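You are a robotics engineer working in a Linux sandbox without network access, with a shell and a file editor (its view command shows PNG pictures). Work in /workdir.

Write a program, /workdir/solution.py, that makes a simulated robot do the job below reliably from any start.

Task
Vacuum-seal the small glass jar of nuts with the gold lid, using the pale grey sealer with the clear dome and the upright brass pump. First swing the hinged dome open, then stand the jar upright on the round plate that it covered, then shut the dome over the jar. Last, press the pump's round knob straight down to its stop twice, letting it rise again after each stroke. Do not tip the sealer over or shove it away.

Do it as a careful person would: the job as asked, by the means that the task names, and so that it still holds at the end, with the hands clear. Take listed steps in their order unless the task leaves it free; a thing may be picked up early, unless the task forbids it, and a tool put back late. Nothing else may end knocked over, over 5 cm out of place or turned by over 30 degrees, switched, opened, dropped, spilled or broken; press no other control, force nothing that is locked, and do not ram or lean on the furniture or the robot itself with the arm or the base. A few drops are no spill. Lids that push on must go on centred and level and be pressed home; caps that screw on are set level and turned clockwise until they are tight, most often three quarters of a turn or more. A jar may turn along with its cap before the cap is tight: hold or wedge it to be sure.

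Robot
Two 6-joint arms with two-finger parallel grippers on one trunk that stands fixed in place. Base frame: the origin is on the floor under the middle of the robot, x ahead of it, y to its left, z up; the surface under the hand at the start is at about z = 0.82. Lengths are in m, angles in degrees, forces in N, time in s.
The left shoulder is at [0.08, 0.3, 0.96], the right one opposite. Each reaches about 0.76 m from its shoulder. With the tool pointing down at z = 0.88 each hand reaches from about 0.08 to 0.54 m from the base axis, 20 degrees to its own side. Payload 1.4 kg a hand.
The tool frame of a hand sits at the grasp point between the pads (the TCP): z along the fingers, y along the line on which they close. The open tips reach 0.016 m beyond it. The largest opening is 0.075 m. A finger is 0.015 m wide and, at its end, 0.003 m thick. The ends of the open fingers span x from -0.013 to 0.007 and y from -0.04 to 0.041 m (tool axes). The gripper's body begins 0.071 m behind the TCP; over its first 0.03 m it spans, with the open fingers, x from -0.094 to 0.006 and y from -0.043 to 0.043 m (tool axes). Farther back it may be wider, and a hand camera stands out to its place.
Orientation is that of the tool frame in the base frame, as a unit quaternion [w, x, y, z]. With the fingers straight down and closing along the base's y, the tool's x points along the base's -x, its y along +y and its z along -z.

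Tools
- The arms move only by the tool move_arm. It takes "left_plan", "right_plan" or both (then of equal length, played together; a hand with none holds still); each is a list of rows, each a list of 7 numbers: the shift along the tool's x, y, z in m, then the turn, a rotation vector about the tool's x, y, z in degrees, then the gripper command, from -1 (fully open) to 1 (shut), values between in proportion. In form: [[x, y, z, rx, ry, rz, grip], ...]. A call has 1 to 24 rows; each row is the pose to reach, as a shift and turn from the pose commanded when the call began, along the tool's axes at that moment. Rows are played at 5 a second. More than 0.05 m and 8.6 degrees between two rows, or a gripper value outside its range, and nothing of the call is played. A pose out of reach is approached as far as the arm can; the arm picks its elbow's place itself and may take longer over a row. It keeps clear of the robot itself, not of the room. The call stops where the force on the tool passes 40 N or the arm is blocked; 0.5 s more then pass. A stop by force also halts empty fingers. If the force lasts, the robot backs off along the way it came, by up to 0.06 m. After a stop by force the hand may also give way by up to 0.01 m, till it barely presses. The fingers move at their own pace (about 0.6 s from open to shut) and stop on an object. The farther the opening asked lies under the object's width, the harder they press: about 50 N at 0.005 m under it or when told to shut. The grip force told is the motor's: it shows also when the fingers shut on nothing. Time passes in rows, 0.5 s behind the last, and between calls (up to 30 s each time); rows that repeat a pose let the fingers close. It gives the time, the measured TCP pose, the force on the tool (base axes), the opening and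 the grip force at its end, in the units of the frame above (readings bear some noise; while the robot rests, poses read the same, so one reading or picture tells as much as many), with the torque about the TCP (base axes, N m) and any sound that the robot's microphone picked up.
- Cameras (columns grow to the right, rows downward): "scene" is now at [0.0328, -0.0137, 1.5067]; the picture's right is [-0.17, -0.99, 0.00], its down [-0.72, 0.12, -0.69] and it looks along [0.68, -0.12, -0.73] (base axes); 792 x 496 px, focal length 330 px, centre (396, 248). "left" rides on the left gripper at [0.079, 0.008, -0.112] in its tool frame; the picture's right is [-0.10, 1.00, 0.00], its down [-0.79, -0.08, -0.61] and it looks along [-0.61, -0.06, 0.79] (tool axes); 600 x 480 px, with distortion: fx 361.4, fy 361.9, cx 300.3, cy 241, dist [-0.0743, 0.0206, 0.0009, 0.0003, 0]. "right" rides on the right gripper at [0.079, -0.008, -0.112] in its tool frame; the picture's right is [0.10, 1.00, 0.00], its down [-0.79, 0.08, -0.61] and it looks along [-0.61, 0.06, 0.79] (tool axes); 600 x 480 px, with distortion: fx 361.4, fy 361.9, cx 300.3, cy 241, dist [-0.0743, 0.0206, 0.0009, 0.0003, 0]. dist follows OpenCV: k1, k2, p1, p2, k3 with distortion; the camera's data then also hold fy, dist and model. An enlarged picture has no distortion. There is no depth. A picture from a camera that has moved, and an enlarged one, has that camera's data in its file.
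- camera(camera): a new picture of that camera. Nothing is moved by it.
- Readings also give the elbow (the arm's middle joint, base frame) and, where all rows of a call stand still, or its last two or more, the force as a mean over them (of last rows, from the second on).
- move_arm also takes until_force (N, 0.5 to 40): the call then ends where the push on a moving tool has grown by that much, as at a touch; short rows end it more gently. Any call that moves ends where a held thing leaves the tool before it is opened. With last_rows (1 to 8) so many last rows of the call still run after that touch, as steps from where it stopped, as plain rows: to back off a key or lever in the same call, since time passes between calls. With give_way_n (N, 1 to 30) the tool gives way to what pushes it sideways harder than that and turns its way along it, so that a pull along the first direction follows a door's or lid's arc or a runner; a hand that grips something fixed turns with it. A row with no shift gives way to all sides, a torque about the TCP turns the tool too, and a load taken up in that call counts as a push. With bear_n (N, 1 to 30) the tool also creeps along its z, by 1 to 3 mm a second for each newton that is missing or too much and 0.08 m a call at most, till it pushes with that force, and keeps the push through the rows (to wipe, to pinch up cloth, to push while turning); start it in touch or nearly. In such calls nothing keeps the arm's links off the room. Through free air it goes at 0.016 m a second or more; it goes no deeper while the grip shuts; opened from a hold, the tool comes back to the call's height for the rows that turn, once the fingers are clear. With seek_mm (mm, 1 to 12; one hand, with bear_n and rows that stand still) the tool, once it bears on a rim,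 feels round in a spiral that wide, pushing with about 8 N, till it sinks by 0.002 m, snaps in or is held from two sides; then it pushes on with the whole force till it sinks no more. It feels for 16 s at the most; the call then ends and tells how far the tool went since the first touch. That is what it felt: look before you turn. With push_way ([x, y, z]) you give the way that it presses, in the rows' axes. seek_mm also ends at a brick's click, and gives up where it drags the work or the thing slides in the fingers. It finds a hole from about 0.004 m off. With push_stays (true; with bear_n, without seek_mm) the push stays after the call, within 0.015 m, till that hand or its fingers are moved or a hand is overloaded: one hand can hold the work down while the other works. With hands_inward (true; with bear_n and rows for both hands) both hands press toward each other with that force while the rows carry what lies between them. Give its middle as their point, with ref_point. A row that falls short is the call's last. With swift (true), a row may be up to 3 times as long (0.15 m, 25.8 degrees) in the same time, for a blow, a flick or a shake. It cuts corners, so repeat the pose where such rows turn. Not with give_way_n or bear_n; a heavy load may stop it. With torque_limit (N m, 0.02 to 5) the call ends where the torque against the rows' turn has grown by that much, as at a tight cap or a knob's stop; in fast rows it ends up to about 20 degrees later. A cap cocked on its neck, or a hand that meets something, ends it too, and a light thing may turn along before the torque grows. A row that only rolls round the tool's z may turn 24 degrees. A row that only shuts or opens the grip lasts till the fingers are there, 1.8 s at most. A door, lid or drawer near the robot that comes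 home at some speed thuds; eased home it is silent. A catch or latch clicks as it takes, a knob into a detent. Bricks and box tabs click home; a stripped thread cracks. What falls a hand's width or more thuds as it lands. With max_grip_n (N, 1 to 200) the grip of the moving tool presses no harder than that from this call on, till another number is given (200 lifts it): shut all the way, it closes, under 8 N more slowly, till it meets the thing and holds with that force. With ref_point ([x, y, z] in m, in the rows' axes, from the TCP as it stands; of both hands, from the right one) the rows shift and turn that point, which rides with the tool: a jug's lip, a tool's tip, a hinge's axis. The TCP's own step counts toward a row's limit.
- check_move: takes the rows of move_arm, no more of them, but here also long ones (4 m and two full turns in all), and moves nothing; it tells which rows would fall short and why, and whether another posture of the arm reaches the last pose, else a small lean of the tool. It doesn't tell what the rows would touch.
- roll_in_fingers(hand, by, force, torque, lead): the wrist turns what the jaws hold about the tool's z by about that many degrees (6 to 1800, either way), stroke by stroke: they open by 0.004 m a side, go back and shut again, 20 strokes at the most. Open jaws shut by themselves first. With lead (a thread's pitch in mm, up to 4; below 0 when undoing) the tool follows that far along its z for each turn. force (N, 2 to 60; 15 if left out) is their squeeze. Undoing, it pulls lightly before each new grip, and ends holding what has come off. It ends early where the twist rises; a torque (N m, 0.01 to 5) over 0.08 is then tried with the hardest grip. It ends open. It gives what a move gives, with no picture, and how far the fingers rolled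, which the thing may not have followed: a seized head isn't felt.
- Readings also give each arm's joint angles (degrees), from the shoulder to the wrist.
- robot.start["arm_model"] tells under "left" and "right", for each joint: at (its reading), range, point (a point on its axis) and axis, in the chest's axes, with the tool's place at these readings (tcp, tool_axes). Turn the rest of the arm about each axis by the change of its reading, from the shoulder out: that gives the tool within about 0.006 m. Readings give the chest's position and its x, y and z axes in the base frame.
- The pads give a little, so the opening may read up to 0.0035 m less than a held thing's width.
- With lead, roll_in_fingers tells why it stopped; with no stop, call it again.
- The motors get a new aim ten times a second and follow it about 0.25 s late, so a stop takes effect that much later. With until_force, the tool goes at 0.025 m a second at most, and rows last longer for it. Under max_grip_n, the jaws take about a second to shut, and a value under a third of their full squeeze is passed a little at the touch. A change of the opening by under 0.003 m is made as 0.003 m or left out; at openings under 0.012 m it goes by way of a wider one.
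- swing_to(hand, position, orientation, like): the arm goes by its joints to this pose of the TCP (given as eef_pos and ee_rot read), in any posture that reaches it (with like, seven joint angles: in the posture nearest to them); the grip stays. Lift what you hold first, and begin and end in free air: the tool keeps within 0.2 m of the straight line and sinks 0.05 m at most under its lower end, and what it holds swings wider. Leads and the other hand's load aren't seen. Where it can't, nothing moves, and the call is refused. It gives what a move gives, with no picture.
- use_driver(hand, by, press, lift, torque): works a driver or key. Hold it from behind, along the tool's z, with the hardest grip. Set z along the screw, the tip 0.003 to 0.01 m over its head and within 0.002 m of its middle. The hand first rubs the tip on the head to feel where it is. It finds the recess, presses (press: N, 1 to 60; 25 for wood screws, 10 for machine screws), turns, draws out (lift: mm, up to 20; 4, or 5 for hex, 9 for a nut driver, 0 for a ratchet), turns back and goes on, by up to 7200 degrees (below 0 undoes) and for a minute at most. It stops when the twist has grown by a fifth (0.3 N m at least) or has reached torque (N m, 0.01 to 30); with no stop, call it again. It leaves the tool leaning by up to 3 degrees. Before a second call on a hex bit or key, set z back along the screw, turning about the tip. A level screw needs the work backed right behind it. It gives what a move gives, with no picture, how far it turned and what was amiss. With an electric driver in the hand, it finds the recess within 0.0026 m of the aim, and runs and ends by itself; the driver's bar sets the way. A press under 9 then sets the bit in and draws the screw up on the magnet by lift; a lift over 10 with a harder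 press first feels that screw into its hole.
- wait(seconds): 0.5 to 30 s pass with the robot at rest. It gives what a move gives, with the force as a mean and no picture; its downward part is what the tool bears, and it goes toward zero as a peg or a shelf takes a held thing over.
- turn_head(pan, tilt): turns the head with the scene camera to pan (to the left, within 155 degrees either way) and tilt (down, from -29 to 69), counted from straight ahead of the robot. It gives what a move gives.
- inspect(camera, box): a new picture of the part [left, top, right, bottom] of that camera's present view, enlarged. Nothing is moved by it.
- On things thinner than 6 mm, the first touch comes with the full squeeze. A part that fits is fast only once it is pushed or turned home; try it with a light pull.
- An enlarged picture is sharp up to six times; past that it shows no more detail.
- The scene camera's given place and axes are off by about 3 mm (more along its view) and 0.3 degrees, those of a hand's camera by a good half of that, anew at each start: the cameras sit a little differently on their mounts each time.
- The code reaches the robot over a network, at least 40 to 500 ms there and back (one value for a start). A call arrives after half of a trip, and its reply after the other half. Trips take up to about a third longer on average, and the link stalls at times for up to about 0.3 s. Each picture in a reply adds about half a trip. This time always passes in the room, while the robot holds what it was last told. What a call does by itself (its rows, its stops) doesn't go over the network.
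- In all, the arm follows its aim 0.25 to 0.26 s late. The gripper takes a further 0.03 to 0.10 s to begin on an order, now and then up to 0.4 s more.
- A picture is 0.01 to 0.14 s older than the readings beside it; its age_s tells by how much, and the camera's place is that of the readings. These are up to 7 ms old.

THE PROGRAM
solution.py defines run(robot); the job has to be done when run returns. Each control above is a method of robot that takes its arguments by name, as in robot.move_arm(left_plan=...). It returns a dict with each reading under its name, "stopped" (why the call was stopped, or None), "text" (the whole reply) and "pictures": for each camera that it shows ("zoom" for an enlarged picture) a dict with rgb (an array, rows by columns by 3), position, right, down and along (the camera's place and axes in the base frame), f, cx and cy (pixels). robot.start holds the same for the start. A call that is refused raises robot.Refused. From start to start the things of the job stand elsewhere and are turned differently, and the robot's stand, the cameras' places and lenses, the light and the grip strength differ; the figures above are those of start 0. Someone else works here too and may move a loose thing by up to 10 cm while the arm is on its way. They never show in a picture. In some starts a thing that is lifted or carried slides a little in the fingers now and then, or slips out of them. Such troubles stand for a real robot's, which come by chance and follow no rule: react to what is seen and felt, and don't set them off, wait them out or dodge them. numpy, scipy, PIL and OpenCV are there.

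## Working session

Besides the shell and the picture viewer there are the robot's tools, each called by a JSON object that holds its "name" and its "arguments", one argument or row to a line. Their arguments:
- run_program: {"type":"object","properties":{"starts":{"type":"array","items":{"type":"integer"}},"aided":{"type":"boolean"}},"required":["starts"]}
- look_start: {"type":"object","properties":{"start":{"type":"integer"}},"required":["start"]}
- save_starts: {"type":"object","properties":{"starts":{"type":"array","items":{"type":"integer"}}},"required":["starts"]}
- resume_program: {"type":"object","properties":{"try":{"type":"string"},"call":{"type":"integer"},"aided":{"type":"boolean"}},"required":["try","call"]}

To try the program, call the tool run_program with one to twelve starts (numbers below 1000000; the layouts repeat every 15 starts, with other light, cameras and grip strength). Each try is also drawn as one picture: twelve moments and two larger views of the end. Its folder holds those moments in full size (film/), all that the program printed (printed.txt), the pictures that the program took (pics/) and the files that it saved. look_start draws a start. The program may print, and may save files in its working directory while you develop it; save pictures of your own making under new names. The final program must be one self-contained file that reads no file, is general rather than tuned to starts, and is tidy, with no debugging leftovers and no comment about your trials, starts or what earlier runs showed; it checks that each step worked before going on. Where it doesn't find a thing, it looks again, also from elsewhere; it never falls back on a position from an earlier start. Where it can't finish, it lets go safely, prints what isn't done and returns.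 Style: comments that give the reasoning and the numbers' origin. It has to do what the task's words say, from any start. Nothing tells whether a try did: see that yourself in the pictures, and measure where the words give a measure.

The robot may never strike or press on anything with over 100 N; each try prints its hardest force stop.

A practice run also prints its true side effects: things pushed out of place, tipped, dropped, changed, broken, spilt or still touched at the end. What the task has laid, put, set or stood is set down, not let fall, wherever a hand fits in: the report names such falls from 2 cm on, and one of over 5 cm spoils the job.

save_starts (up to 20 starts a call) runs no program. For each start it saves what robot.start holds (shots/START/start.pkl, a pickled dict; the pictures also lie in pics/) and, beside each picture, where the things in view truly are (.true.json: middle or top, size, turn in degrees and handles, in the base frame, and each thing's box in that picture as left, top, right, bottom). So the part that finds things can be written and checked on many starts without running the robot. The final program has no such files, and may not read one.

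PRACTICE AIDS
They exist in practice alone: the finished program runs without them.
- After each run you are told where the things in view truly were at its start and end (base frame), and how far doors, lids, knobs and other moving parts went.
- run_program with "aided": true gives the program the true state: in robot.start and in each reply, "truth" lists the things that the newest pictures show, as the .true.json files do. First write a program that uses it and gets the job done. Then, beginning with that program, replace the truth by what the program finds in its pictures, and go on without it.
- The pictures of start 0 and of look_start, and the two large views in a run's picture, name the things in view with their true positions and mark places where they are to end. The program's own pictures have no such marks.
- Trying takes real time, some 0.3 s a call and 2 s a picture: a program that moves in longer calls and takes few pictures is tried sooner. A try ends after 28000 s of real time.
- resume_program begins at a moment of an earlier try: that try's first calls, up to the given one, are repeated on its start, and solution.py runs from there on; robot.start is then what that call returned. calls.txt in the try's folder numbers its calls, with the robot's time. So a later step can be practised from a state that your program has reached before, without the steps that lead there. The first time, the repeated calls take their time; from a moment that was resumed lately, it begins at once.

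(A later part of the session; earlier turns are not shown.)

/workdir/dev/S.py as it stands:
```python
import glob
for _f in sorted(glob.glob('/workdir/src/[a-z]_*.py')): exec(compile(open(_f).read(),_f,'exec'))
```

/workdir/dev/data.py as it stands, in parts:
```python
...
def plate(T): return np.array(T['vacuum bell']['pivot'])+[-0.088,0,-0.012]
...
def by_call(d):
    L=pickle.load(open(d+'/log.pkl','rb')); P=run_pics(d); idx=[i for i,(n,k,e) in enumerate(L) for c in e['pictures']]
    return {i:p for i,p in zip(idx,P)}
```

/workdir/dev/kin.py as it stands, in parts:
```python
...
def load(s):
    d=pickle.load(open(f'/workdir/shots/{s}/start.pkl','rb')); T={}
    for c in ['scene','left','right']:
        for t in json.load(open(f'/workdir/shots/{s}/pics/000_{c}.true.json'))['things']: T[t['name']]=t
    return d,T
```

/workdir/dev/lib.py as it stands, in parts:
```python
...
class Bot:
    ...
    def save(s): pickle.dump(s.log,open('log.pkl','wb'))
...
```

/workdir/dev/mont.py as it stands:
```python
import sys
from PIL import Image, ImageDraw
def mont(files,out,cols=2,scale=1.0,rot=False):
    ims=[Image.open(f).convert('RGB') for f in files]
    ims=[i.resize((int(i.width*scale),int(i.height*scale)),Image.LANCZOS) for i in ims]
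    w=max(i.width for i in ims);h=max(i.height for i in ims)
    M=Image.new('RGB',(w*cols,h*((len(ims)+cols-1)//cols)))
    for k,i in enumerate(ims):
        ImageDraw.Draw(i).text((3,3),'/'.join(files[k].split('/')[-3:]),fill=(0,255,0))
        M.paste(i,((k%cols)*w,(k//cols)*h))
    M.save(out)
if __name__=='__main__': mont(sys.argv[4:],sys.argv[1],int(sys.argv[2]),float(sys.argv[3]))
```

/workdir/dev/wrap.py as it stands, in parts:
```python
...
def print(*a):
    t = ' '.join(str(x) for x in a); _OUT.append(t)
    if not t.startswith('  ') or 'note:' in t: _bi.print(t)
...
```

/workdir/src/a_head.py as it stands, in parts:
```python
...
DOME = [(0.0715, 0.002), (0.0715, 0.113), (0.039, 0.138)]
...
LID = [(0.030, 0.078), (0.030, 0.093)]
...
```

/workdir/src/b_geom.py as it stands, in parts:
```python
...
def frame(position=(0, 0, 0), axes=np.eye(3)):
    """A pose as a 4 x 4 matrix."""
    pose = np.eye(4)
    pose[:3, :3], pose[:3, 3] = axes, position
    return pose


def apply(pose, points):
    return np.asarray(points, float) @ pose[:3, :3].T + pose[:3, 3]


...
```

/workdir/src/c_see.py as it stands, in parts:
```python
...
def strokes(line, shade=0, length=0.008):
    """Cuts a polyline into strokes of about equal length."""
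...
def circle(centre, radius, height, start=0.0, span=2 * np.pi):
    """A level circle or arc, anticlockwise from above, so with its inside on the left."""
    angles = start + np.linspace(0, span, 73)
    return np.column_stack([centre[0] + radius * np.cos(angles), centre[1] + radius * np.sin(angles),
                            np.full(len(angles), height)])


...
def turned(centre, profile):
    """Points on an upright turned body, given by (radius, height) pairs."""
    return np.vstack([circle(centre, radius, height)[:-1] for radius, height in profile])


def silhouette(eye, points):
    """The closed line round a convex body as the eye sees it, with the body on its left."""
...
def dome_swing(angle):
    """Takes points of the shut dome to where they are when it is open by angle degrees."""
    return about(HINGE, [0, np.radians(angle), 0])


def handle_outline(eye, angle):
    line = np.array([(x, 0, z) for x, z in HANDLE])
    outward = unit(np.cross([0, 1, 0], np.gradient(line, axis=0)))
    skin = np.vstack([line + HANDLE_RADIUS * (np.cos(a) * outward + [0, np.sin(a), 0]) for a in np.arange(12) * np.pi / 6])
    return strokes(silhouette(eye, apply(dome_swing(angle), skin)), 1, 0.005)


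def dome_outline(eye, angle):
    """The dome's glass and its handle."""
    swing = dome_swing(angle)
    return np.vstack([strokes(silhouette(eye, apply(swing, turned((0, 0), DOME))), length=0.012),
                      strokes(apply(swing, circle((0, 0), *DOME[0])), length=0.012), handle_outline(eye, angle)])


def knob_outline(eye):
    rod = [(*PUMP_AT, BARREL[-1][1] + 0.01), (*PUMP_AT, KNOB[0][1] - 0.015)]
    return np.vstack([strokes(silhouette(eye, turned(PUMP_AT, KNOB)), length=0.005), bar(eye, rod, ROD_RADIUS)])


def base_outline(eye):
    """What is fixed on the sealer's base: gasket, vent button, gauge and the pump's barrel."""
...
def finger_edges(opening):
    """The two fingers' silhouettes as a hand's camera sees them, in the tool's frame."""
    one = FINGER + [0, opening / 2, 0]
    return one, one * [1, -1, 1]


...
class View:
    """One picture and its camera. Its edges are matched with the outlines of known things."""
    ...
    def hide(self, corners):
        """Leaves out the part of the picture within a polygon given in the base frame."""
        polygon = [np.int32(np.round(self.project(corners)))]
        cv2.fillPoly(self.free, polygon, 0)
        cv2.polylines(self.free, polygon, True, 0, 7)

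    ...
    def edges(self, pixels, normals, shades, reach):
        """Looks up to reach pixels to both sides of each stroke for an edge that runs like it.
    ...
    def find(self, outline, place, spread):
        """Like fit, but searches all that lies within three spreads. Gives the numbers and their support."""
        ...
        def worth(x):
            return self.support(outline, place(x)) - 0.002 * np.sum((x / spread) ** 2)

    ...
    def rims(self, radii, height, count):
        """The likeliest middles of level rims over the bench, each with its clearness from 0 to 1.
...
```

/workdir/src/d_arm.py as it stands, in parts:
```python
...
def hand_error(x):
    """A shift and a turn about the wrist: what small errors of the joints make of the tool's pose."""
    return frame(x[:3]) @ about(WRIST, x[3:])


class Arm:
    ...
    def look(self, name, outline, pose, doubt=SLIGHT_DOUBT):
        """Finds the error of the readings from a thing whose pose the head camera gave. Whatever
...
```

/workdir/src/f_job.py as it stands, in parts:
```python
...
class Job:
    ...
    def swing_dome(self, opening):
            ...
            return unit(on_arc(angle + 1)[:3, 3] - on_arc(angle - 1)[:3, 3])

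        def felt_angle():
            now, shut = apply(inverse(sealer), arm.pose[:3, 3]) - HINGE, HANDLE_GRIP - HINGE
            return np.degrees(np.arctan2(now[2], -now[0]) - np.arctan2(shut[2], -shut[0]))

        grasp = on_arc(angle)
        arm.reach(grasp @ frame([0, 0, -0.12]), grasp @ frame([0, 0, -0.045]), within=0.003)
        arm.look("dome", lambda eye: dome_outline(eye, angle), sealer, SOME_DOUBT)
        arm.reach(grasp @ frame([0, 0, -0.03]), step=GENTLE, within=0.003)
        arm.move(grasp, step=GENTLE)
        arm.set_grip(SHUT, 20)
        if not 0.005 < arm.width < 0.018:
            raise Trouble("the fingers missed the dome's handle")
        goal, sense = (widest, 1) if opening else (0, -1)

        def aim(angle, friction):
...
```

{"name": "run_program", "arguments": {
  "starts": [21,22,23,24],
  "aided": true
}}

```text
start 21: the program ran to its end; ended at 166 s after 109 calls; force stops 0; side effects: none; picture: runs/014_start21/film.png
truly, at the start (base frame, m): vacuum bell middle [0.535, -0.12, 0.925], turned to -0.0 degrees (shut 0.0, open 88.0); nut jar middle [0.36, 0.027, 0.864], turned 90.0 degrees; vacuum bell plate top [0.539, -0.12, 0.85], turned -90.0 degrees; vacuum pump middle [0.559, -0.245, 1.026], slid to -0.0 (shut 0.0, open 0.065); crown cap middle [0.409, -0.37, 0.823], turned 90.0 degrees; crown cap middle [0.419, -0.415, 0.823], turned 90.0 degrees; beeswax cake middle [0.42, 0.345, 0.831], turned 90.0 degrees; candle mould middle [0.43, 0.25, 0.865], turned 90.0 degrees; uncapped cider bottle middle [0.53, -0.385, 0.915], turned -90.0 degrees; crown cap middle [0.418, -0.46, 0.823], turned 90.0 degrees; beeswax cake middle [0.42, 0.42, 0.831], turned 90.0 degrees; vent button middle [0.439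, -0.12, 0.852], slid to -0.0 (shut 0.0, open 0.003); jar vacuum bell middle [0.529, -0.16, 0.89], turned -90.0 degrees; uncapped cider bottle middle [0.53, -0.46, 0.915], turned -90.0 degrees; crown cap middle [0.417, -0.505, 0.823], turned 90.0 degrees; nut jar lid middle [0.36, 0.027, 0.905], turned 90.0 degrees
truly, at the end (base frame, m): vacuum bell middle [0.535, -0.12, 0.925], turned to -0.0 degrees (shut 0.0, open 88.0); nut jar middle [0.541, -0.121, 0.894], turned 64.0 degrees; vacuum bell plate top [0.539, -0.12, 0.85], turned -90.0 degrees; vacuum pump middle [0.559, -0.245, 1.026], slid to -0.0 (shut 0.0, open 0.065); candle mould middle [0.43, 0.25, 0.865], turned 90.0 degrees; crown cap middle [0.409, -0.37, 0.823], turned 90.0 degrees; beeswax cake middle [0.42, 0.345, 0.831], turned 90.0 degrees; crown cap middle [0.419, -0.415, 0.823], turned 90.0 degrees; beeswax cake middle [0.42, 0.42, 0.831], turned 90.0 degrees; uncapped cider bottle middle [0.53, -0.385, 0.915], turned -90.0 degrees; crown cap middle [0.418, -0.46, 0.823], turned 90.0 degrees; vent button middle [0.439, -0.12, 0.852], slid to -0.0 (shut 0.0, open 0.003); crown cap middle [0.417, -0.505, 0.823], turned 90.0 degrees; nut jar lid middle [0.541, -0.121, 0.935], turned 64.0 degrees; uncapped cider bottle middle [0.53, -0.46, 0.915], turned -90.0 degrees; jar vacuum bell middle [0.529, -0.16, 0.89], turned -90.0 degrees
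truly, parts that move: vacuum bell turns from 0 (shut) to 88 (open) degrees: -0 at the start, -0 to 88 on the way, -0 at the end; vacuum pump slides from 0 (shut) to 65 (open) mm: -0 at the start, -0 to -0 on the way, -0 at the end; vent button slides from 0 (shut) to 3 (open) mm: -0 at the start, -0 to -0 on the way, -0 at the end; press bench crown cap drawer slides from 0 (shut) to 344 (open) mm: 0 at the start, 0 to 0 on the way, 0 at the end; wax tap turns from 0 (shut) to 90 (open) degrees: 0 at the start, 0 to 0 on the way, 0 at the end; press bench candle drawer slides from 0 (shut) to 344 (open) mm: 0 at the start, 0 to 0 on the way, 0 at the end; crown capper lever turns from 0 (shut) to 72 (open) degrees: 0 at the start, 0 to 0 on the way, 0 at the end; wax melter dial turns from 0 (shut) to 160 (open) degrees: 0 at the start, 0 to 0 on the way, 0 at the end
open_dome
place_jar
shut_dome
pump
Done.

start 22: the program ran to its end; ended at 187 s after 117 calls; force stops 0; side effects: none; picture: runs/014_start22/film.png
truly, at the start (base frame, m): vacuum bell middle [0.64, -0.02, 0.925], turned to -0.0 degrees (shut 0.0, open 88.0); nut jar middle [0.428, 0.185, 0.864], turned -177.0 degrees; vacuum bell plate top [0.644, -0.02, 0.85], turned -90.0 degrees; vacuum pump middle [0.664, -0.145, 1.026], slid to -0.0 (shut 0.0, open 0.065); crown cap middle [0.419, -0.315, 0.823], turned 90.0 degrees; crown cap middle [0.409, -0.27, 0.823], turned 90.0 degrees; crown cap middle [0.418, -0.36, 0.823], turned 90.0 degrees; crown cap middle [0.417, -0.405, 0.823], turned 90.0 degrees; candle mould middle [0.43, 0.35, 0.865], turned 90.0 degrees; uncapped cider bottle middle [0.53, -0.285, 0.915], turned -90.0 degrees; uncapped cider bottle middle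 [0.53, -0.36, 0.915], turned -90.0 degrees; nut jar lid middle [0.428, 0.185, 0.905], turned -177.0 degrees; beeswax cake middle [0.42, 0.445, 0.831], turned 90.0 degrees; beeswax cake middle [0.42, 0.52, 0.831], turned 90.0 degrees; apple pulp cake middle [0.42, -0.57, 0.845], turned 90.0 degrees; press bench tool drawer middle [0.498, -0.508, 0.688], slid to 0.0 (shut 0.0, open 0.344)
truly, at the end (base frame, m): vacuum bell middle [0.64, -0.02, 0.925], turned to -0.0 degrees (shut 0.0, open 88.0); nut jar middle [0.646, -0.022, 0.894], turned 155.0 degrees; vacuum bell plate top [0.644, -0.02, 0.85], turned -90.0 degrees; vacuum pump middle [0.664, -0.145, 1.026], slid to -0.0 (shut 0.0, open 0.065); candle mould middle [0.43, 0.35, 0.865], turned 90.0 degrees; crown cap middle [0.409, -0.27, 0.823], turned 90.0 degrees; crown cap middle [0.419, -0.315, 0.823], turned 90.0 degrees; crown cap middle [0.418, -0.36, 0.823], turned 90.0 degrees; crown cap middle [0.417, -0.405, 0.823], turned 90.0 degrees; beeswax cake middle [0.42, 0.445, 0.831], turned 90.0 degrees; uncapped cider bottle middle [0.53, -0.285, 0.915], turned -90.0 degrees; uncapped cider bottle middle [0.53, -0.36, 0.915], turned -90.0 degrees; beeswax cake middle [0.42, 0.52, 0.831], turned 90.0 degrees; apple pulp cake middle [0.42, -0.57, 0.845], turned 90.0 degrees; wax tap middle [0.637, 0.412, 1.003], turned to 0.0 degrees (shut 0.0, open 90.0); vent button middle [0.544, -0.02, 0.852], slid to -0.0 (shut 0.0, open 0.003)
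truly, parts that move: vacuum bell turns from 0 (shut) to 88 (open) degrees: -0 at the start, -0 to 79 on the way, -0 at the end; vacuum pump slides from 0 (shut) to 65 (open) mm: -0 at the start, -0 to 3.7 on the way, -0 at the end; press bench tool drawer slides from 0 (shut) to 344 (open) mm: 0 at the start, 0 to 0 on the way, 0 at the end; press bench crown cap drawer slides from 0 (shut) to 344 (open) mm: 0 at the start, 0 to 0 on the way, 0 at the end; wax tap turns from 0 (shut) to 90 (open) degrees: 0 at the start, 0 to 0 on the way, 0 at the end; vent button slides from 0 (shut) to 3 (open) mm: -0 at the start, -0 to -0 on the way, -0 at the end; press bench candle drawer slides from 0 (shut) to 344 (open) mm: 0 at the start, 0 to 0 on the way, 0 at the end; crown capper lever turns from 0 (shut) to 72 (open) degrees: 0 at the start, 0 to 0 on the way, 0 at the end
open_dome
place_jar
shut_dome
  #79 note: ['heard: thud']
pump
  #98 note: ['stopped in row 13 (right hand): the arm was blocked (hand on something outside); the commanded pose is now the measured one']
Done.

start 23: the program ran to its end; ended at 173 s after 110 calls; force stops 0; side effects: none; picture: runs/014_start23/film.png
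truly, at the start (base frame, m): vacuum bell middle [0.559, -0.02, 0.925], turned to -0.0 degrees (shut 0.0, open 88.0); nut jar middle [0.483, 0.132, 0.864], turned -64.0 degrees; vacuum bell plate top [0.563, -0.02, 0.85], turned -90.0 degrees; vacuum pump middle [0.583, -0.145, 1.026], slid to -0.0 (shut 0.0, open 0.065); crown cap middle [0.419, -0.315, 0.823], turned 90.0 degrees; crown cap middle [0.409, -0.27, 0.823], turned 90.0 degrees; crown cap middle [0.418, -0.36, 0.823], turned 90.0 degrees; crown cap middle [0.417, -0.405, 0.823], turned 90.0 degrees; uncapped cider bottle middle [0.53, -0.285, 0.915], turned -90.0 degrees; candle mould middle [0.43, 0.35, 0.865], turned 90.0 degrees; uncapped cider bottle middle [0.53, -0.36, 0.915], turned -90.0 degrees; beeswax cake middle [0.42, 0.445, 0.831], turned 90.0 degrees; nut jar lid middle [0.483, 0.132, 0.905], turned -64.0 degrees; beeswax cake middle [0.42, 0.52, 0.831], turned 90.0 degrees; apple pulp cake middle [0.42, -0.57, 0.845], turned 90.0 degrees; jar vacuum bell middle [0.553, -0.06, 0.89], turned -90.0 degrees
truly, at the end (base frame, m): vacuum bell middle [0.559, -0.02, 0.925], turned to -0.0 degrees (shut 0.0, open 88.0); nut jar middle [0.564, -0.021, 0.894], turned -76.0 degrees; vacuum bell plate top [0.563, -0.02, 0.85], turned -90.0 degrees; vacuum pump middle [0.583, -0.145, 1.026], slid to -0.0 (shut 0.0, open 0.065); candle mould middle [0.43, 0.35, 0.865], turned 90.0 degrees; crown cap middle [0.409, -0.27, 0.823], turned 90.0 degrees; crown cap middle [0.419, -0.315, 0.823], turned 90.0 degrees; crown cap middle [0.418, -0.36, 0.823], turned 90.0 degrees; crown cap middle [0.417, -0.405, 0.823], turned 90.0 degrees; beeswax cake middle [0.42, 0.445, 0.831], turned 90.0 degrees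; uncapped cider bottle middle [0.53, -0.285, 0.915], turned -90.0 degrees; uncapped cider bottle middle [0.53, -0.36, 0.915], turned -90.0 degrees; apple pulp cake middle [0.42, -0.57, 0.845], turned 90.0 degrees; wax tap middle [0.637, 0.412, 1.003], turned to 0.0 degrees (shut 0.0, open 90.0); vent button middle [0.463, -0.02, 0.852], slid to -0.0 (shut 0.0, open 0.003); nut jar lid middle [0.565, -0.021, 0.935], turned -76.0 degrees
truly, parts that move: vacuum bell turns from 0 (shut) to 88 (open) degrees: -0 at the start, -0 to 85.7 on the way, -0 at the end; vacuum pump slides from 0 (shut) to 65 (open) mm: -0 at the start, -0 to 4.5 on the way, -0 at the end; press bench crown cap drawer slides from 0 (shut) to 344 (open) mm: 0 at the start, 0 to 0 on the way, 0 at the end; vent button slides from 0 (shut) to 3 (open) mm: -0 at the start, -0 to -0 on the way, -0 at the end; wax tap turns from 0 (shut) to 90 (open) degrees: 0 at the start, 0 to 0 on the way, 0 at the end; press bench candle drawer slides from 0 (shut) to 344 (open) mm: 0 at the start, 0 to 0 on the way, 0 at the end; crown capper lever turns from 0 (shut) to 72 (open) degrees: 0 at the start, 0 to 0 on the way, 0 at the end
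open_dome
place_jar
shut_dome
  #72 note: ['heard: thud']
pump
  #91 note: ['stopped in row 13 (right hand): the arm was blocked (hand on something outside); the commanded pose is now the measured one']
Done.

start 24: the program ran to its end; ended at 194 s after 112 calls; force stops 0; side effects: none; picture: runs/014_start24/film.png
truly, at the start (base frame, m): vacuum bell middle [0.624, -0.02, 0.925], turned to -0.0 degrees (shut 0.0, open 88.0); nut jar middle [0.402, 0.181, 0.864], turned -19.0 degrees; vacuum bell plate top [0.628, -0.02, 0.85], turned -90.0 degrees; vacuum pump middle [0.648, -0.145, 1.026], slid to -0.0 (shut 0.0, open 0.065); crown cap middle [0.419, -0.315, 0.823], turned 90.0 degrees; crown cap middle [0.409, -0.27, 0.823], turned 90.0 degrees; crown cap middle [0.418, -0.36, 0.823], turned 90.0 degrees; crown cap middle [0.417, -0.405, 0.823], turned 90.0 degrees; uncapped cider bottle middle [0.53, -0.285, 0.915], turned -90.0 degrees; candle mould middle [0.43, 0.35, 0.865], turned 90.0 degrees; uncapped cider bottle middle [0.53, -0.36, 0.915], turned -90.0 degrees; nut jar lid middle [0.402, 0.181, 0.905], turned -19.0 degrees; beeswax cake middle [0.42, 0.445, 0.831], turned 90.0 degrees; beeswax cake middle [0.42, 0.52, 0.831], turned 90.0 degrees; apple pulp cake middle [0.42, -0.57, 0.845], turned 90.0 degrees; press bench tool drawer middle [0.498, -0.508, 0.688], slid to 0.0 (shut 0.0, open 0.344)
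truly, at the end (base frame, m): vacuum bell middle [0.625, -0.019, 0.925], turned to -0.0 degrees (shut 0.0, open 88.0); nut jar middle [0.629, -0.025, 0.894], turned -48.0 degrees; vacuum pump middle [0.649, -0.144, 1.026], slid to -0.0 (shut 0.0, open 0.065); candle mould middle [0.43, 0.35, 0.865], turned 90.0 degrees; crown cap middle [0.409, -0.27, 0.823], turned 90.0 degrees; crown cap middle [0.419, -0.315, 0.823], turned 90.0 degrees; crown cap middle [0.418, -0.36, 0.823], turned 90.0 degrees; crown cap middle [0.417, -0.405, 0.823], turned 90.0 degrees; beeswax cake middle [0.42, 0.445, 0.831], turned 90.0 degrees; uncapped cider bottle middle [0.53, -0.285, 0.915], turned -90.0 degrees; uncapped cider bottle middle [0.53, -0.36, 0.915], turned -90.0 degrees; beeswax cake middle [0.42, 0.52, 0.831], turned 90.0 degrees; apple pulp cake middle [0.42, -0.57, 0.845], turned 90.0 degrees; wax tap middle [0.637, 0.412, 1.003], turned to 0.0 degrees (shut 0.0, open 90.0); vent button middle [0.53, -0.019, 0.852], slid to -0.0 (shut 0.0, open 0.003); press bench crown cap drawer middle [0.498, 0.442, 0.688], slid to 0.0 (shut 0.0, open 0.344)
truly, parts that move: vacuum bell turns from 0 (shut) to 88 (open) degrees: -0 at the start, -0 to 88 on the way, -0 at the end; vacuum pump slides from 0 (shut) to 65 (open) mm: -0 at the start, -0 to -0 on the way, -0 at the end; press bench tool drawer slides from 0 (shut) to 344 (open) mm: 0 at the start, 0 to 0 on the way, 0 at the end; press bench crown cap drawer slides from 0 (shut) to 344 (open) mm: 0 at the start, 0 to 0 on the way, 0 at the end; wax tap turns from 0 (shut) to 90 (open) degrees: 0 at the start, 0 to 0 on the way, 0 at the end; vent button slides from 0 (shut) to 3 (open) mm: -0 at the start, -0 to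 -0 on the way, -0 at the end; press bench candle drawer slides from 0 (shut) to 344 (open) mm: 0 at the start, 0 to 0 on the way, 0 at the end; crown capper lever turns from 0 (shut) to 72 (open) degrees: 0 at the start, 0 to 0 on the way, 0 at the end
open_dome
place_jar
shut_dome
pump
Done.
```

```bash
cd /workdir; for d in runs/014_*; do echo == $d; grep -v "reach calls\|find_\|needle 0\|__init__" $d/dev.txt | cut -c1-150; done; python3 dev/domef.py runs/014_*
```

```text
== runs/014_start21
  t=8.6 angle=0.0 jar-plate=[-179.  146.  -30.] nb=3 TRUE angle=-0.0 jar-plate=[-179.  147.  -30.]
open_dome
  #10 sealer 0.94 [ 0.7 -0.1 -0.4] [-1.  -0.6 -0.5]
  #12 dome 0.86 [  5.5  -3.  -16.4] [-0.7 -0.3 -0.3]
  #15 grip w=0.0108 f=20.9
    widest=85 stretch=0.0 log=48/3.5 69/4.1 78/4.9 82/5.4 83/5.9 84/7.2 angle=83.8428
  #23 grip w=0.0748 f=0.2
  t=49.5 angle=87.0 jar-plate=[-179.  146.  -30.] nb=3 TRUE angle=87.2 jar-plate=[-179.  147.  -30.]
place_jar
    room=0.0254 arm=right skew=0.0 pitch=40.0 yaw=-0.0
  #32 jar 0.91 [-8.9  0.4 17.6] [ 0.   0.8 -0.3]
  #35 jar 0.84 [-2.7  1.2  0. ] [ 0.1  0.5 -0.4]
  #39 jar 0.80 [ 2.1  0.2 -2. ] [-0.   0.5  0. ]
  #41 jar 0.69 [0.3 1.1 0.1] [-0.2  0.2  0. ]
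  #42 grip w=0.0692 f=31.6
  #45 look_at_held 0.75 [0. 0. 0.]
  #48 look_at_held 0.70 [-1.3 -0.6  1.2]
  #49 sealer 0.89 [ 2.6 -0.4 -0.2] [ 0.7 -1.9  0.5]
  #54 grip w=0.075 f=0.0
  t=89.5 angle=87.0 jar-plate=[ 1. -1.  1.] nb=3 TRUE angle=87.2 jar-plate=[ 2. -1.  0.]
shut_dome
  #63 sealer 0.90 [ 0.3 -0.6  1.2] [-0.1  0.5  0.5]
  #66 dome 0.84 [6.8 1.6 1. ] [-0.2 -3.1 -0.1]
  #70 grip w=0.0109 f=21.4
    widest=87.0 stretch=0.0 log=34/7.2 6/6.4 1/4.1 angle=0.6516
  #76 grip w=0.0747 f=0.1
  t=128.3 angle=0.0 jar-plate=[ 1. -1.  0.] nb=3 TRUE angle=-0.0 jar-plate=[ 2. -1.  0.]
pump
  #85 sealer 0.88 [-5.5 -1.  -0.6] [0.4 2.8 0.1]
  #87 pump 0.86 [-2.3  0.4 -1. ] [-0.  -1.1 -0.3]
  #89 pump 0.79 [-1.1  0.4 -0.7] [-0.1 -0.1  0.1]
    needle=35.8665 share=0.9669
  #98 pump 0.81 [0.5 0.1 0. ] [-0.   0.1 -0. ]
    needle=66.6465 share=0.9728
  t=164.8 angle=0.0 jar-plate=[ 1. -1.  0.] nb=3 TRUE angle=-0.0 jar-plate=[ 2. -1.  0.]
    needle=66.6137 share=-0.0012
Done.
== runs/014_start22
  t=8.9 angle=0.0 jar-plate=[-214.  206.  -31.] nb=2 TRUE angle=-0.0 jar-plate=[-216.  205.  -30.]
open_dome
  #10 sealer 0.96 [-2.4  1.8  3.8] [ 0.1 -0.6  0.4]
  #14 dome 0.85 [-4.3  1.5  2. ] [-0.   0.3  0.1]
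  #17 grip w=0.0108 f=22.6
    widest=77 stretch=1.0 log=45/3.5 63/4.1 71/4.7 76/4.9 angle=76.057
  #23 grip w=0.0749 f=0.1
  t=49.9 angle=78.5 jar-plate=[-214.  206.  -31.] nb=2 TRUE angle=78.9 jar-plate=[-216.  205.  -30.]
place_jar
    room=0.0165 arm=right skew=0.0 pitch=40.0 yaw=0.0
  #32 jar 0.87 [ 0.3 -1.4 -2.7] [ 0.7  0.8 -0.1]
  #34 jar 0.83 [-0.7 -0.8  1.9] [ 0.3  0.3 -0.1]
  #37 jar 0.79 [ 2.8 -1.3 -1.8] [ 0.5  0.2 -0.3]
  #42 jar 0.82 [-1.6 -1.1  2.1] [-0.3 -0.3  0.6]
  #44 jar 0.76 [ 0.1 -1.2  0.4] [0.  0.2 0.2]
  #45 grip w=0.0703 f=34.6
  #48 look_at_held 0.76 [-1.3 -0.4  1.2]
  #51 look_at_held 0.77 [-2.   1.4  2. ]
  #52 sealer 0.91 [ 3.4  3.9 -3.4] [-1.2 -1.2 -0.9]
  #57 grip w=0.0749 f=0.0
  t=99.4 angle=78.5 jar-plate=[ 1. -2.  0.] nb=2 TRUE angle=78.9 jar-plate=[ 2. -2.  0.]
shut_dome
  #66 sealer 0.90 [-0.8 -0.   1.3] [-0.1 -0.   0.5]
  #70 dome 0.83 [10.5  0.7  0. ] [-0.1 -2.9 -0.8]
  #74 grip w=0.0115 f=20.5
    widest=78.5 stretch=1.0 log=28/4.9 9/3.9 5/3.4 0/3.7 angle=0.1219
  #79 note: ['heard: thud']
  #81 grip w=0.0749 f=0.0
  t=144.2 angle=0.0 jar-plate=[ 1. -2.  0.] nb=2 TRUE angle=-0.0 jar-plate=[ 2. -2.  0.]
pump
  #90 sealer 0.86 [-9.3 -0.   0.8] [0.2 2.6 0.7]
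  #92 pump 0.88 [-0.4 -0.7 -0.3] [ 0.1 -0.4 -0.5]
  #95 pump 0.71 [-0.5  0.2 -1. ] [ 0.  -0.1 -0.3]
  #98 note: ['stopped in row 13 (right hand): the arm was blocked (hand on something outside); the commanded pose is now the measured one']
    needle=39.1052 share=1.0605
  #106 pump 0.74 [0.8 0.8 0.2] [-0.1  0.1 -0.1]
    needle=69.4214 share=0.9736
  t=185.7 angle=0.0 jar-plate=[ 1. -2.  0.] nb=2 TRUE angle=-0.0 jar-plate=[ 2. -2.  0.]
    needle=69.3655 share=-0.0021
Done.
== runs/014_start23
  t=8.9 angle=0.0 jar-plate=[-81. 152. -31.] nb=2 TRUE angle=-0.0 jar-plate=[-80. 152. -30.]
open_dome
  #10 sealer 0.95 [-1.5 -9.6  8.6] [ 1.5  1.6 -2.5]
  #13 dome 0.89 [-3.8  0.7  2.6] [-0.3  0.2  0.1]
  #17 grip w=0.011 f=19.6
    widest=85 stretch=0.0 log=51/3.5 72/3.1 80/2.5 85/2.3 angle=85.1456
  #23 grip w=0.0749 f=0.1
  t=47.8 angle=85.5 jar-plate=[-81. 152. -31.] nb=1 TRUE angle=85.6 jar-plate=[-80. 152. -30.]
place_jar
    room=0.0202 arm=left skew=-0.0 pitch=40.0 yaw=0.0
  #32 jar 0.85 [ -1.2  -8.4 -16.3] [ 2.6 -5.4  1.6]
  #35 jar 0.86 [ 1.7  0.7 -3. ] [ 0.   0.5 -0.3]
  #37 jar 0.84 [1.2 0.  0.5] [-0.1 -0.8  0.1]
  #39 jar 0.78 [-0.3  0.9  0.6] [ 0.   0.1 -0.2]
  #40 grip w=0.0692 f=30.7
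  #43 look_at_held 0.73 [0. 0. 0.]
  #46 look_at_held 0.77 [-0.2 -0.9  0.7]
  #47 sealer 0.54 [-1.7 -3.8  2.4] [-1.2  0.3 -0.6]
  #51 grip w=0.0749 f=0.0
  t=86.8 angle=85.5 jar-plate=[ 1. -1.  0.] nb=2 TRUE angle=85.7 jar-plate=[ 1. -2.  0.]
shut_dome
  #60 sealer 0.89 [ 2.9 -0.9 -3.2] [ 0.3 -0.2 -0.1]
  #63 dome 0.92 [13.7  7.2  1.4] [-1.4 -2.1  0.4]
  #66 grip w=0.011 f=21.2
    widest=85.5 stretch=0.2 log=37/2.3 14/2.6 8/2.5 5/3.2 1/3.7 angle=0.6551
  #72 note: ['heard: thud']
  #74 grip w=0.0749 f=0.2
  t=130.8 angle=0.0 jar-plate=[ 1. -1.  0.] nb=2 TRUE angle=-0.0 jar-plate=[ 1. -2.  0.]
pump
  #83 sealer 0.88 [-11.9  -6.7  -0.6] [ 1.4  1.8 -0.4]
  #85 pump 0.94 [ 3.5  6.2 -1.4] [-1.2  1.1  1.7]
  #88 pump 0.87 [-0.2 -0.2 -0.2] [-0.   0.   0.4]
  #91 note: ['stopped in row 13 (right hand): the arm was blocked (hand on something outside); the commanded pose is now the measured one']
    needle=40.4554 share=1.084
  #98 pump 0.80 [ 0.7 -1.5  0. ] [0.2 0.2 0.1]
    needle=70.9297 share=0.9853
  t=171.2 angle=0.0 jar-plate=[ 1. -1.  0.] nb=2 TRUE angle=-0.0 jar-plate=[ 1. -1.  0.]
    needle=71.2173 share=0.011
Done.
== runs/014_start24
  t=8.9 angle=0.0 jar-plate=[-227.  201.  -30.] nb=2 TRUE angle=-0.0 jar-plate=[-226.  201.  -30.]
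open_dome
  #10 sealer 0.94 [-5.2  2.4 -3.4] [ 0.3 -0.3 -2.1]
  #12 dome 0.83 [  5.2  -2.3 -15.6] [-0.9 -0.3 -0.3]
  #16 grip w=0.0108 f=21.9
    widest=81 stretch=1.0 log=47/3.5 67/4.2 76/4.3 79/4.0 79/5.5 angle=78.5077
  #23 grip w=0.075 f=0.1
  t=53.6 angle=87.5 jar-plate=[-229.  200.  -31.] nb=2 TRUE angle=87.9 jar-plate=[-228.  200.  -30.]
place_jar
    room=0.0252 arm=right skew=0.0 pitch=40.0 yaw=0.0
  #32 jar 0.75 [-4.   0.9  3.2] [-0.1  2.3 -0.2]
  #34 jar 0.75 [3.1 0.7 1.4] [-0.4  2.1  0.3]
  #37 jar 0.70 [-1.5 -3.9  8.7] [ 0.3 -1.7  0.6]
  #41 jar 0.82 [-2.9 -0.1  3.5] [ 0.3 -1.3 -0.4]
  #44 jar 0.72 [-0.9  0.6  0.2] [ 0.5  1.1 -0.6]
  #45 grip w=0.0693 f=31.8
  #48 look_at_held 0.80 [ 1.  -0.5 -0.8]
  #52 look_at_held 0.72 [-4.7  2.   3.8]
  #53 sealer 0.92 [-0.4  3.3 -2.3] [-0.2 -2.   0.6]
  #58 grip w=0.075 f=0.1
  t=107.7 angle=88.0 jar-plate=[-2. -6.  0.] nb=2 TRUE angle=87.9 jar-plate=[-1. -6.  0.]
shut_dome
  #67 sealer 0.87 [-0.2 -0.6  0.3] [ 0.2 -0.1  0. ]
  #70 dome 0.64 [-0.7  1.1  7.7] [-0.5 -0.3 -0.4]
  #73 grip w=0.0125 f=16.5
    widest=88.0 stretch=1.0 log=37/5.5 11/5.1 2/4.2 -0/3.6 angle=-0.4656
  #80 grip w=0.0745 f=0.1
  t=152.0 angle=0.0 jar-plate=[-1. -6. -0.] nb=2 TRUE angle=-0.0 jar-plate=[-1. -6.  0.]
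pump
  #89 sealer 0.87 [ 1.9 -1.4 -6.4] [ 0.5 -0.   0.4]
  #91 pump 0.88 [-1.3  0.8  0.8] [-0.1 -1.  -0.2]
  #94 pump 0.74 [-0.5  0.8 -0.9] [-0.2 -0.1  0.1]
    needle=35.8367 share=0.9692
  #102 pump 0.78 [ 0.6 -0.8  0.7] [ 0.1  0.  -0. ]
    needle=66.7396 share=0.9765
  t=192.4 angle=0.0 jar-plate=[-1. -6. -0.] nb=2 TRUE angle=-0.0 jar-plate=[-1. -6.  0.]
    needle=66.7456 share=0.0002
Done.
runs/014_start21
   -0:3 54:27 75:13 84:8 88:7 88:12 88:11 88:2 87:2 34:-47 5:-18 -0:-19 -0:-35 -0:-4
runs/014_start22
   -0:-3 46:29 65:16 74:10 79:9 79:2 79:0 32:-27 13:-20 8:-22 4:-20 -0:-25 0:-4
runs/014_start23
   -0:-1 50:20 72:6 81:4 86:4 86:3 86:0 38:-19 16:-14 10:-20 7:-22 2:-22 0:-29 -0:-6
runs/014_start24
   -0:2 55:30 77:10 86:4 88:6 88:9 88:4 88:2 38:-41 12:-30 3:-22 -0:-20 -0:-36 -0:-7
```

```bash
cd /workdir; python3 dev/mont.py tmp/m.png 3 1.0 runs/014_start21/fit_012.jpg runs/014_start24/fit_012.jpg runs/012_start20/fit_012.jpg runs/014_start24/fit_070.jpg runs/014_start24/fit_037.jpg runs/014_start23/fit_047.jpg
```

```text
(no output)
```

View /workdir/tmp/m.png

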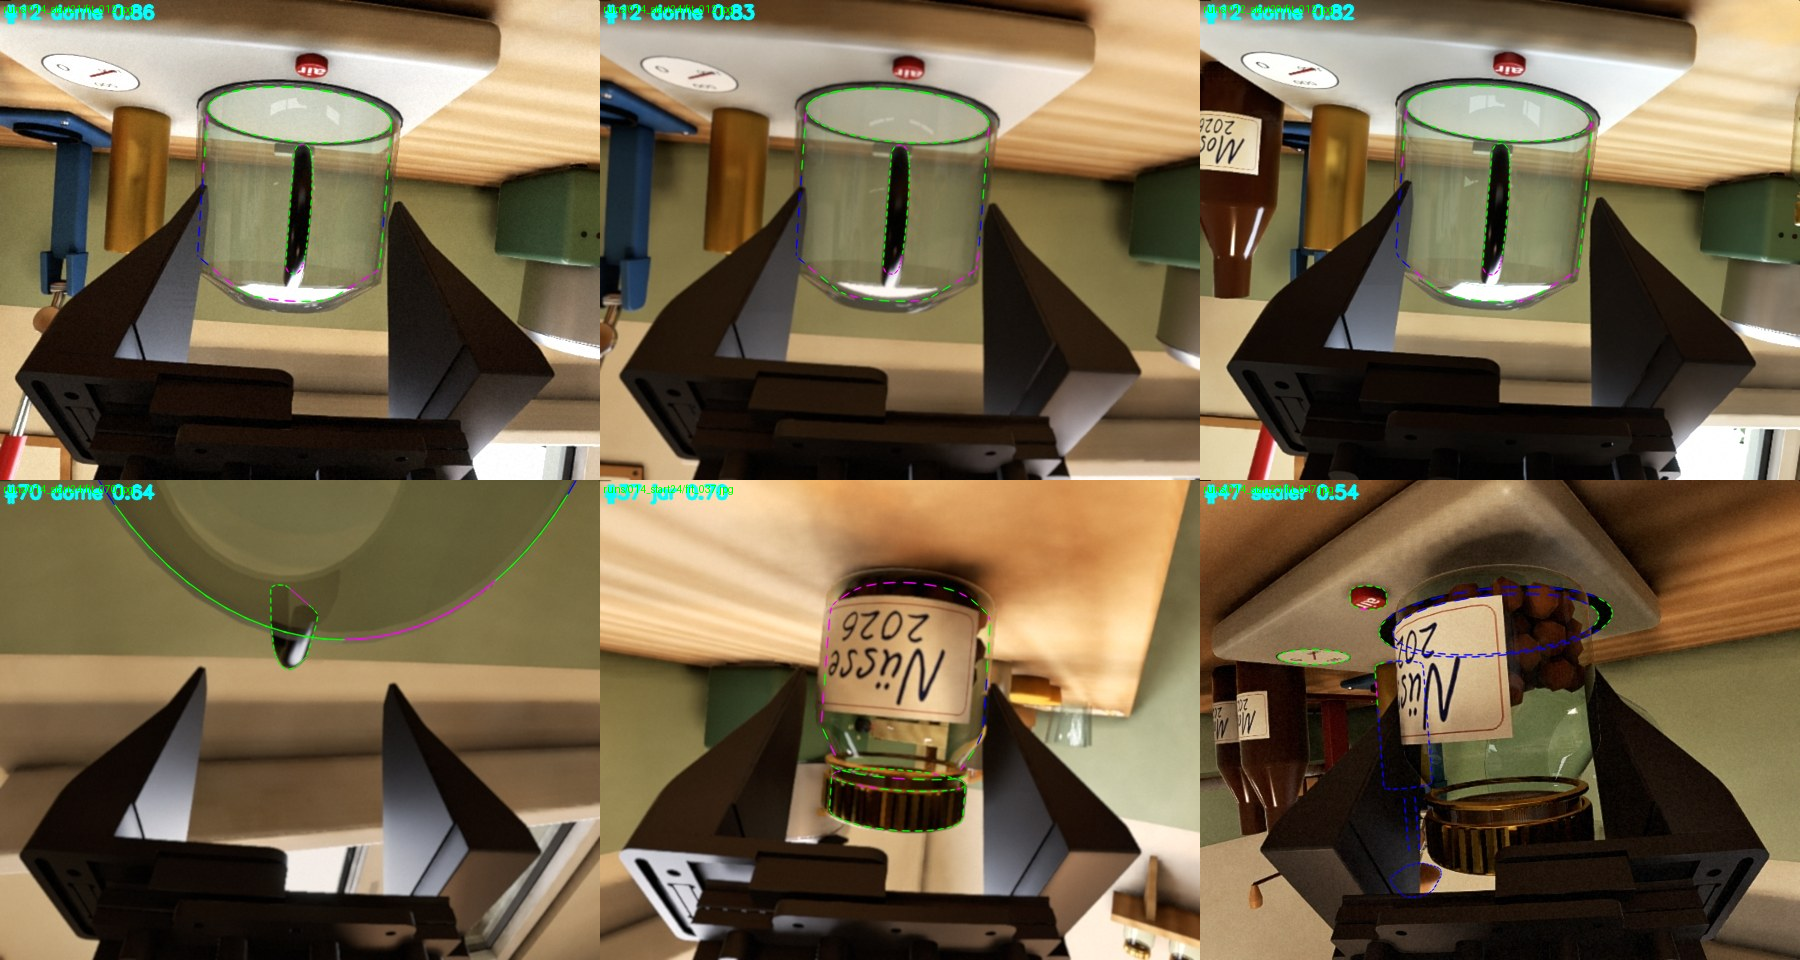

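```bash
cd /workdir; python3 - <<'EOF'
p='src/c_see.py'; s=open(p).read()
s=s.replace("- 0.002 * np.sum((x / spread) ** 2)","- PRIOR * np.sum((x / spread) ** 2)")
s=s.replace('''    swing = dome_swing(angle)
    return np.vstack([strokes(silhouette(eye, apply(swing, turned((0, 0), DOME))), length=0.012),
                      strokes(apply(swing, circle((0, 0), *DOME[0])), length=0.012), handle_outline(eye, angle)])
''','''    swing = dome_swing(angle)
    return np.vstack([strokes(silhouette(eye, apply(swing, turned((0, 0), DOME))), length=0.012),
                      strokes(apply(swing, circle((0, 0), *DOME[0])), length=0.012), handle_outline(eye, angle)])


def grasp_outline(eye, angle):
    """What the hand sees in front of the handle. A rim that lies on the gasket would be mistaken for its edges."""
    return dome_outline(eye, angle) if angle > 20 else np.vstack([base_outline(eye), handle_outline(eye, angle)])
''')
open(p,'w').write(s)
p='src/a_head.py'; s=open(p).read(); s+="PRIOR = 0.008\n"; open(p,'w').write(s)
p='src/f_job.py'; s=open(p).read(); s=s.replace('arm.look("dome", lambda eye: dome_outline(eye, angle)','arm.look("dome", lambda eye: grasp_outline(eye, angle)'); open(p,'w').write(s)
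EOF
cat > dev/replay.py <<'EOF'
"""replays the chain of hand looks of tries with the present code: python3 dev/replay.py 'PRIOR=0.008' dirs"""
import sys, pickle, os; sys.path.insert(0,'dev')
os.environ['OMP_NUM_THREADS']='1'; os.environ['OPENBLAS_NUM_THREADS']='1'
import S, data, numpy as np, cv2
from multiprocessing import Pool
cv2.setNumThreads(1)
exec(sys.argv[1], S.__dict__)
def mkview(L,pic):
    v=S.View(pic); seat=v.pose@S.inverse(L['mount'])
    for c in (*S.finger_edges(L['width']), S.PALM): v.hide(S.apply(seat,c))
    return v,seat
def one(d):
    Ls=pickle.load(open(d+'/looks.pkl','rb')); P=data.by_call(d); E={'left':np.eye(4),'right':np.eye(4)}; out=[]
    for L in Ls:
        pic=P[L['call']][1]; v,seat=mkview(L,pic); n=L['name']; s=L['side']
        if n=='look_at_held': continue
        if L['held'] is not None: v.hide(S.silhouette(v.eye,S.apply(seat@L['held'],S.turned((0,0),S.JAR_BODY+S.LID))))
        a=L['angle']
        ol={'sealer':S.sealer_outline,'dome':lambda e:S.grasp_outline(e,a),'jar':S.jar_outline,'pump':S.knob_outline}[n]
        pose=L['read']@E[s]
        place=lambda x: v.pose@S.inverse(pose@S.hand_error(x)@L['mount'])@L['thing']
        x,sup=v.find(ol,place,L['doubt'])
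        E[s]=E[s]@S.hand_error(x); tip=S.hand_error(x)[:3,3]*1000
        kind=n+('_open' if n=='dome' and a>20 else '')+('_held' if L['held'] is not None else '')+('_F' if L['doubt'][0]>0.0055 else '_S' if L['doubt'][0]>0.004 else '_s')
        out.append((d,L['call'],kind,sup,tip,np.degrees(x[3:]),float(np.sum((x/L['doubt'])**2))))
    return out
if __name__=='__main__':
    with Pool(8) as p: R=sum(p.map(one,sys.argv[2:]),[])
    np.set_printoptions(precision=1,suppress=True)
    for k in sorted({r[2] for r in R}):
        rs=[r for r in R if r[2]==k]; t=np.array([r[4] for r in rs]); a=np.array([r[5] for r in rs]); s=[r[3] for r in rs]
        print(f'{k:16s} n={len(rs):3d} sup min={min(s):.2f} mean={np.mean(s):.2f} tip mean',t.mean(0),'sd',t.std(0),'max',abs(t).max(0),'rot mean',a.mean(0),'sd',a.std(0), f'chi2 max={max(r[6] for r in rs):.0f}')
    for r in R:
        if r[2].endswith('_s') and abs(r[4]).max()>4.5 or r[2]=='dome_S' and abs(r[4]).max()>7: print('  ',r[0],r[1],r[2],f'{r[3]:.2f}',r[4],r[5])
EOF
nproc; ls runs/*/looks.pkl | wc -l; for p in 0.002 0.008 0.016; do echo PRIOR $p; python3 dev/replay.py "PRIOR=$p" runs/012_* runs/014_* $(dirname $(ls runs/011*/looks.pkl 2>/dev/null) 2>/dev/null); done
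```

```text
2
8
PRIOR 0.002
dome_S           n=  9 sup min=0.80 mean=0.91 tip mean [ 0.5  1.  -0.5] sd [0.9 0.9 0.6] max [1.8 2.3 1.6] rot mean [-0.5 -0.  -0.3] sd [0.3 0.1 0.2] chi2 max=1
dome_open_S      n=  8 sup min=0.64 mean=0.78 tip mean [3.  3.2 3.9] sd [4.7 4.1 1.7] max [ 8.6 10.9  7.8] rot mean [-0.3 -1.9 -0.1] sd [0.6 1.1 0.4] chi2 max=13
jar_F            n=  9 sup min=0.76 mean=0.84 tip mean [-2.1 -2.9 -0.8] sd [5.2 4.  5.2] max [13.5 13.3 12.9] rot mean [0.6 0.1 0.1] sd [0.8 2.1 1.3] chi2 max=15
jar_s            n= 29 sup min=0.72 mean=0.79 tip mean [ 0.9 -0.2 -0.2] sd [1.4 1.2 2.2] max [3.3 2.7 7.6] rot mean [ 0.   0.2 -0. ] sd [0.3 0.5 0.4] chi2 max=7
pump_S           n=  8 sup min=0.75 mean=0.88 tip mean [-1.5  2.3 -0.3] sd [6.2 4.9 1.7] max [14.7 10.1  3.3] rot mean [-0.3 -0.4  0.2] sd [0.5 1.2 0.9] chi2 max=7
pump_s           n= 16 sup min=0.71 mean=0.80 tip mean [ 0.1 -0.2 -0.4] sd [0.9 0.8 0.6] max [1.5 1.9 2. ] rot mean [0. 0. 0.] sd [0.1 0.1 0.2] chi2 max=1
sealer_F         n= 25 sup min=0.86 mean=0.90 tip mean [-1.5 -1.8 -0.7] sd [4.2 4.9 4. ] max [ 9.  14.8 12.3] rot mean [ 0.3  0.5 -0.2] sd [0.9 1.5 1.2] chi2 max=9
sealer_held_S    n=  8 sup min=0.54 mean=0.83 tip mean [-2.3  1.9  0. ] sd [1.7 4.8 4. ] max [4.4 7.1 7.7] rot mean [-0.5 -1.1  0. ] sd [0.9 0.7 0.7] chi2 max=7
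   runs/012_start20 53 jar_s 0.84 [ 3.3  1.3 -5.1] [-0.2  1.   0.1]
   runs/014_start21 41 jar_s 0.73 [ 2.9  1.9 -7.6] [-0.3  0.4  0.1]
PRIOR 0.008
dome_S           n=  9 sup min=0.80 mean=0.91 tip mean [ 0.5  1.1 -0.5] sd [0.9 0.9 0.6] max [1.9 2.3 1.6] rot mean [-0.5 -0.  -0.3] sd [0.3 0.2 0.2] chi2 max=1
dome_open_S      n=  8 sup min=0.64 mean=0.78 tip mean [3.  3.2 4. ] sd [4.7 4.1 1.8] max [ 8.6 10.9  7.9] rot mean [-0.3 -1.7 -0.1] sd [0.6 1.  0.4] chi2 max=13
jar_F            n=  9 sup min=0.72 mean=0.84 tip mean [-2.1 -2.9 -0.7] sd [5.2 4.  5.3] max [13.5 13.3 12.9] rot mean [0.6 0.1 0.1] sd [0.8 2.1 1.3] chi2 max=15
jar_s            n= 29 sup min=0.69 mean=0.79 tip mean [ 0.8 -0.2  0.2] sd [1.4 1.1 1.7] max [3.3 2.6 5.1] rot mean [ 0.   0.1 -0. ] sd [0.2 0.5 0.4] chi2 max=3
pump_S           n=  8 sup min=0.85 mean=0.89 tip mean [-1.4  2.2 -1.1] sd [6.  4.9 2.4] max [14.1 10.1  5.6] rot mean [-0.3 -0.3  0.3] sd [0.5 1.  0.8] chi2 max=8
pump_s           n= 16 sup min=0.71 mean=0.80 tip mean [ 0.1 -0.2  0.1] sd [0.8 0.8 1.1] max [1.5 1.9 4. ] rot mean [ 0. -0. -0.] sd [0.1 0.2 0.3] chi2 max=3
sealer_F         n= 25 sup min=0.86 mean=0.90 tip mean [-1.5 -1.8 -0.8] sd [4.2 4.9 4. ] max [ 9.  14.8 12.3] rot mean [ 0.3  0.4 -0.2] sd [0.9 1.4 1.2] chi2 max=9
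sealer_held_S    n=  8 sup min=0.54 mean=0.84 tip mean [-1.8  2.  -1.1] sd [1.7 4.4 2.6] max [4.  6.9 6.8] rot mean [-0.5 -1.1 -0. ] sd [0.8 0.8 0.7] chi2 max=6
   runs/012_start20 53 jar_s 0.84 [ 3.3  1.3 -5.1] [-0.2  1.   0.1]
PRIOR 0.016
dome_S           n=  9 sup min=0.81 mean=0.92 tip mean [ 0.5  1.1 -0.5] sd [0.9 0.9 0.6] max [1.9 2.3 1.6] rot mean [-0.5 -0.  -0.3] sd [0.3 0.2 0.2] chi2 max=1
dome_open_S      n=  8 sup min=0.65 mean=0.77 tip mean [3.  3.2 4. ] sd [4.7 4.1 1.8] max [ 8.6 11.   7.9] rot mean [-0.3 -1.7 -0. ] sd [0.6 1.  0.4] chi2 max=13
jar_F            n=  9 sup min=0.72 mean=0.84 tip mean [-2.1 -2.9 -0.8] sd [5.2 4.  5.2] max [13.5 13.3 12.9] rot mean [0.6 0.2 0. ] sd [0.8 2.1 1.3] chi2 max=15
jar_s            n= 29 sup min=0.70 mean=0.79 tip mean [ 0.7 -0.2  0.3] sd [1.5 1.  1.9] max [3.3 2.6 5.2] rot mean [ 0.   0.1 -0. ] sd [0.2 0.5 0.3] chi2 max=3
pump_S           n=  8 sup min=0.75 mean=0.88 tip mean [-1.5  2.3 -0.3] sd [6.2 4.9 1.6] max [14.7 10.1  3.2] rot mean [-0.3 -0.4  0.2] sd [0.5 1.2 0.9] chi2 max=7
pump_s           n= 16 sup min=0.71 mean=0.80 tip mean [ 0.1 -0.2 -0.4] sd [0.9 0.8 0.7] max [1.5 1.9 2.6] rot mean [0. 0. 0.] sd [0.1 0.1 0.2] chi2 max=1
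sealer_F         n= 25 sup min=0.86 mean=0.90 tip mean [-1.5 -1.8 -0.8] sd [4.2 4.9 4. ] max [ 9.  14.8 12.3] rot mean [ 0.3  0.4 -0.2] sd [0.9 1.4 1.2] chi2 max=9
sealer_held_S    n=  8 sup min=0.54 mean=0.84 tip mean [-1.6  1.8 -1.4] sd [1.5 4.4 2.5] max [4.  6.9 6.8] rot mean [-0.5 -1.   0. ] sd [0.9 0.7 0.6] chi2 max=6
   runs/012_start20 53 jar_s 0.84 [ 3.3  1.3 -5.2] [-0.2  1.   0.1]
```

```bash
cd /workdir; cat > dev/cov.py <<'EOF'
import sys, pickle, re; sys.path.insert(0,'dev')
from S import *
import data
from PIL import Image
ims=[]
for d in sys.argv[1:]:
    P=data.by_call(d); txt=open(d+'/dev.txt').read()
    calls=[int(m) for m in re.findall(r'#(\d+) find_sealer',txt)]
    out=[]
    for c in (calls[0],calls[-1]):
        cam,pic,R,T=P[c]; v=View(pic); pl=data.plate(T)
        g=frame(pl)
        x,s=v.find(jar_outline,lambda x:frame(x)@g,[0.004,0.004,0.001]); out.append(f'{s:.2f} {x*1000}')
    cam,pic,R,T=P[calls[-1]-1]; w=View(pic)
    print(d,out,[(m.round(3),round(float(c),2)) for m,c in w.rims([LID[1][0]],0.85+LID[1][1],6) if np.linalg.norm((m-pl)[:2])<0.03])
    ims.append(P[calls[-1]][1]['rgb'])
Image.fromarray(np.vstack([np.hstack(ims[:2]),np.hstack(ims[2:4])])).save('tmp/m.png')
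EOF
python3 dev/cov.py runs/012_* runs/014_*
```

```text
runs/012_start16 ['0.24 [-8.0003  5.0607 -0.5236]', '0.72 [0. 0. 0.]'] []
runs/012_start17 ['0.28 [0. 0. 0.]', '0.74 [ 6.2197 -2.3345  0.4594]'] []
runs/012_start19 ['0.26 [-2.3728  9.0477 -0.1829]', '0.82 [4.1252 1.5584 0.0985]'] [(array([ 0.544, -0.068,  0.943]), 0.54)]
runs/012_start20 ['0.24 [-1.1492 11.4418 -0.218 ]', '0.85 [ 5.4109 -2.8464  0.083 ]'] [(array([ 0.544, -0.118,  0.943]), 0.54)]
runs/014_start21 ['0.25 [-4.3666 10.8938 -0.3661]', '0.87 [ 3.3233  0.981  -0.173 ]'] [(array([ 0.542, -0.118,  0.943]), 0.55)]
runs/014_start22 ['0.20 [0. 0. 0.]', '0.75 [ 6.1752 -1.1204  0.3143]'] [(array([ 0.63 , -0.02 ,  0.943]), 0.43)]
runs/014_start23 ['0.20 [4.4654 0.0228 0.2464]', '0.80 [ 2.0981 -5.4158  0.0839]'] [(array([ 0.564, -0.026,  0.943]), 0.56)]
runs/014_start24 ['0.20 [1.7886 4.2006 0.069 ]', '0.79 [ 6.3316 -5.7282  0.7217]'] [(array([ 0.636, -0.024,  0.943]), 0.4)]
```

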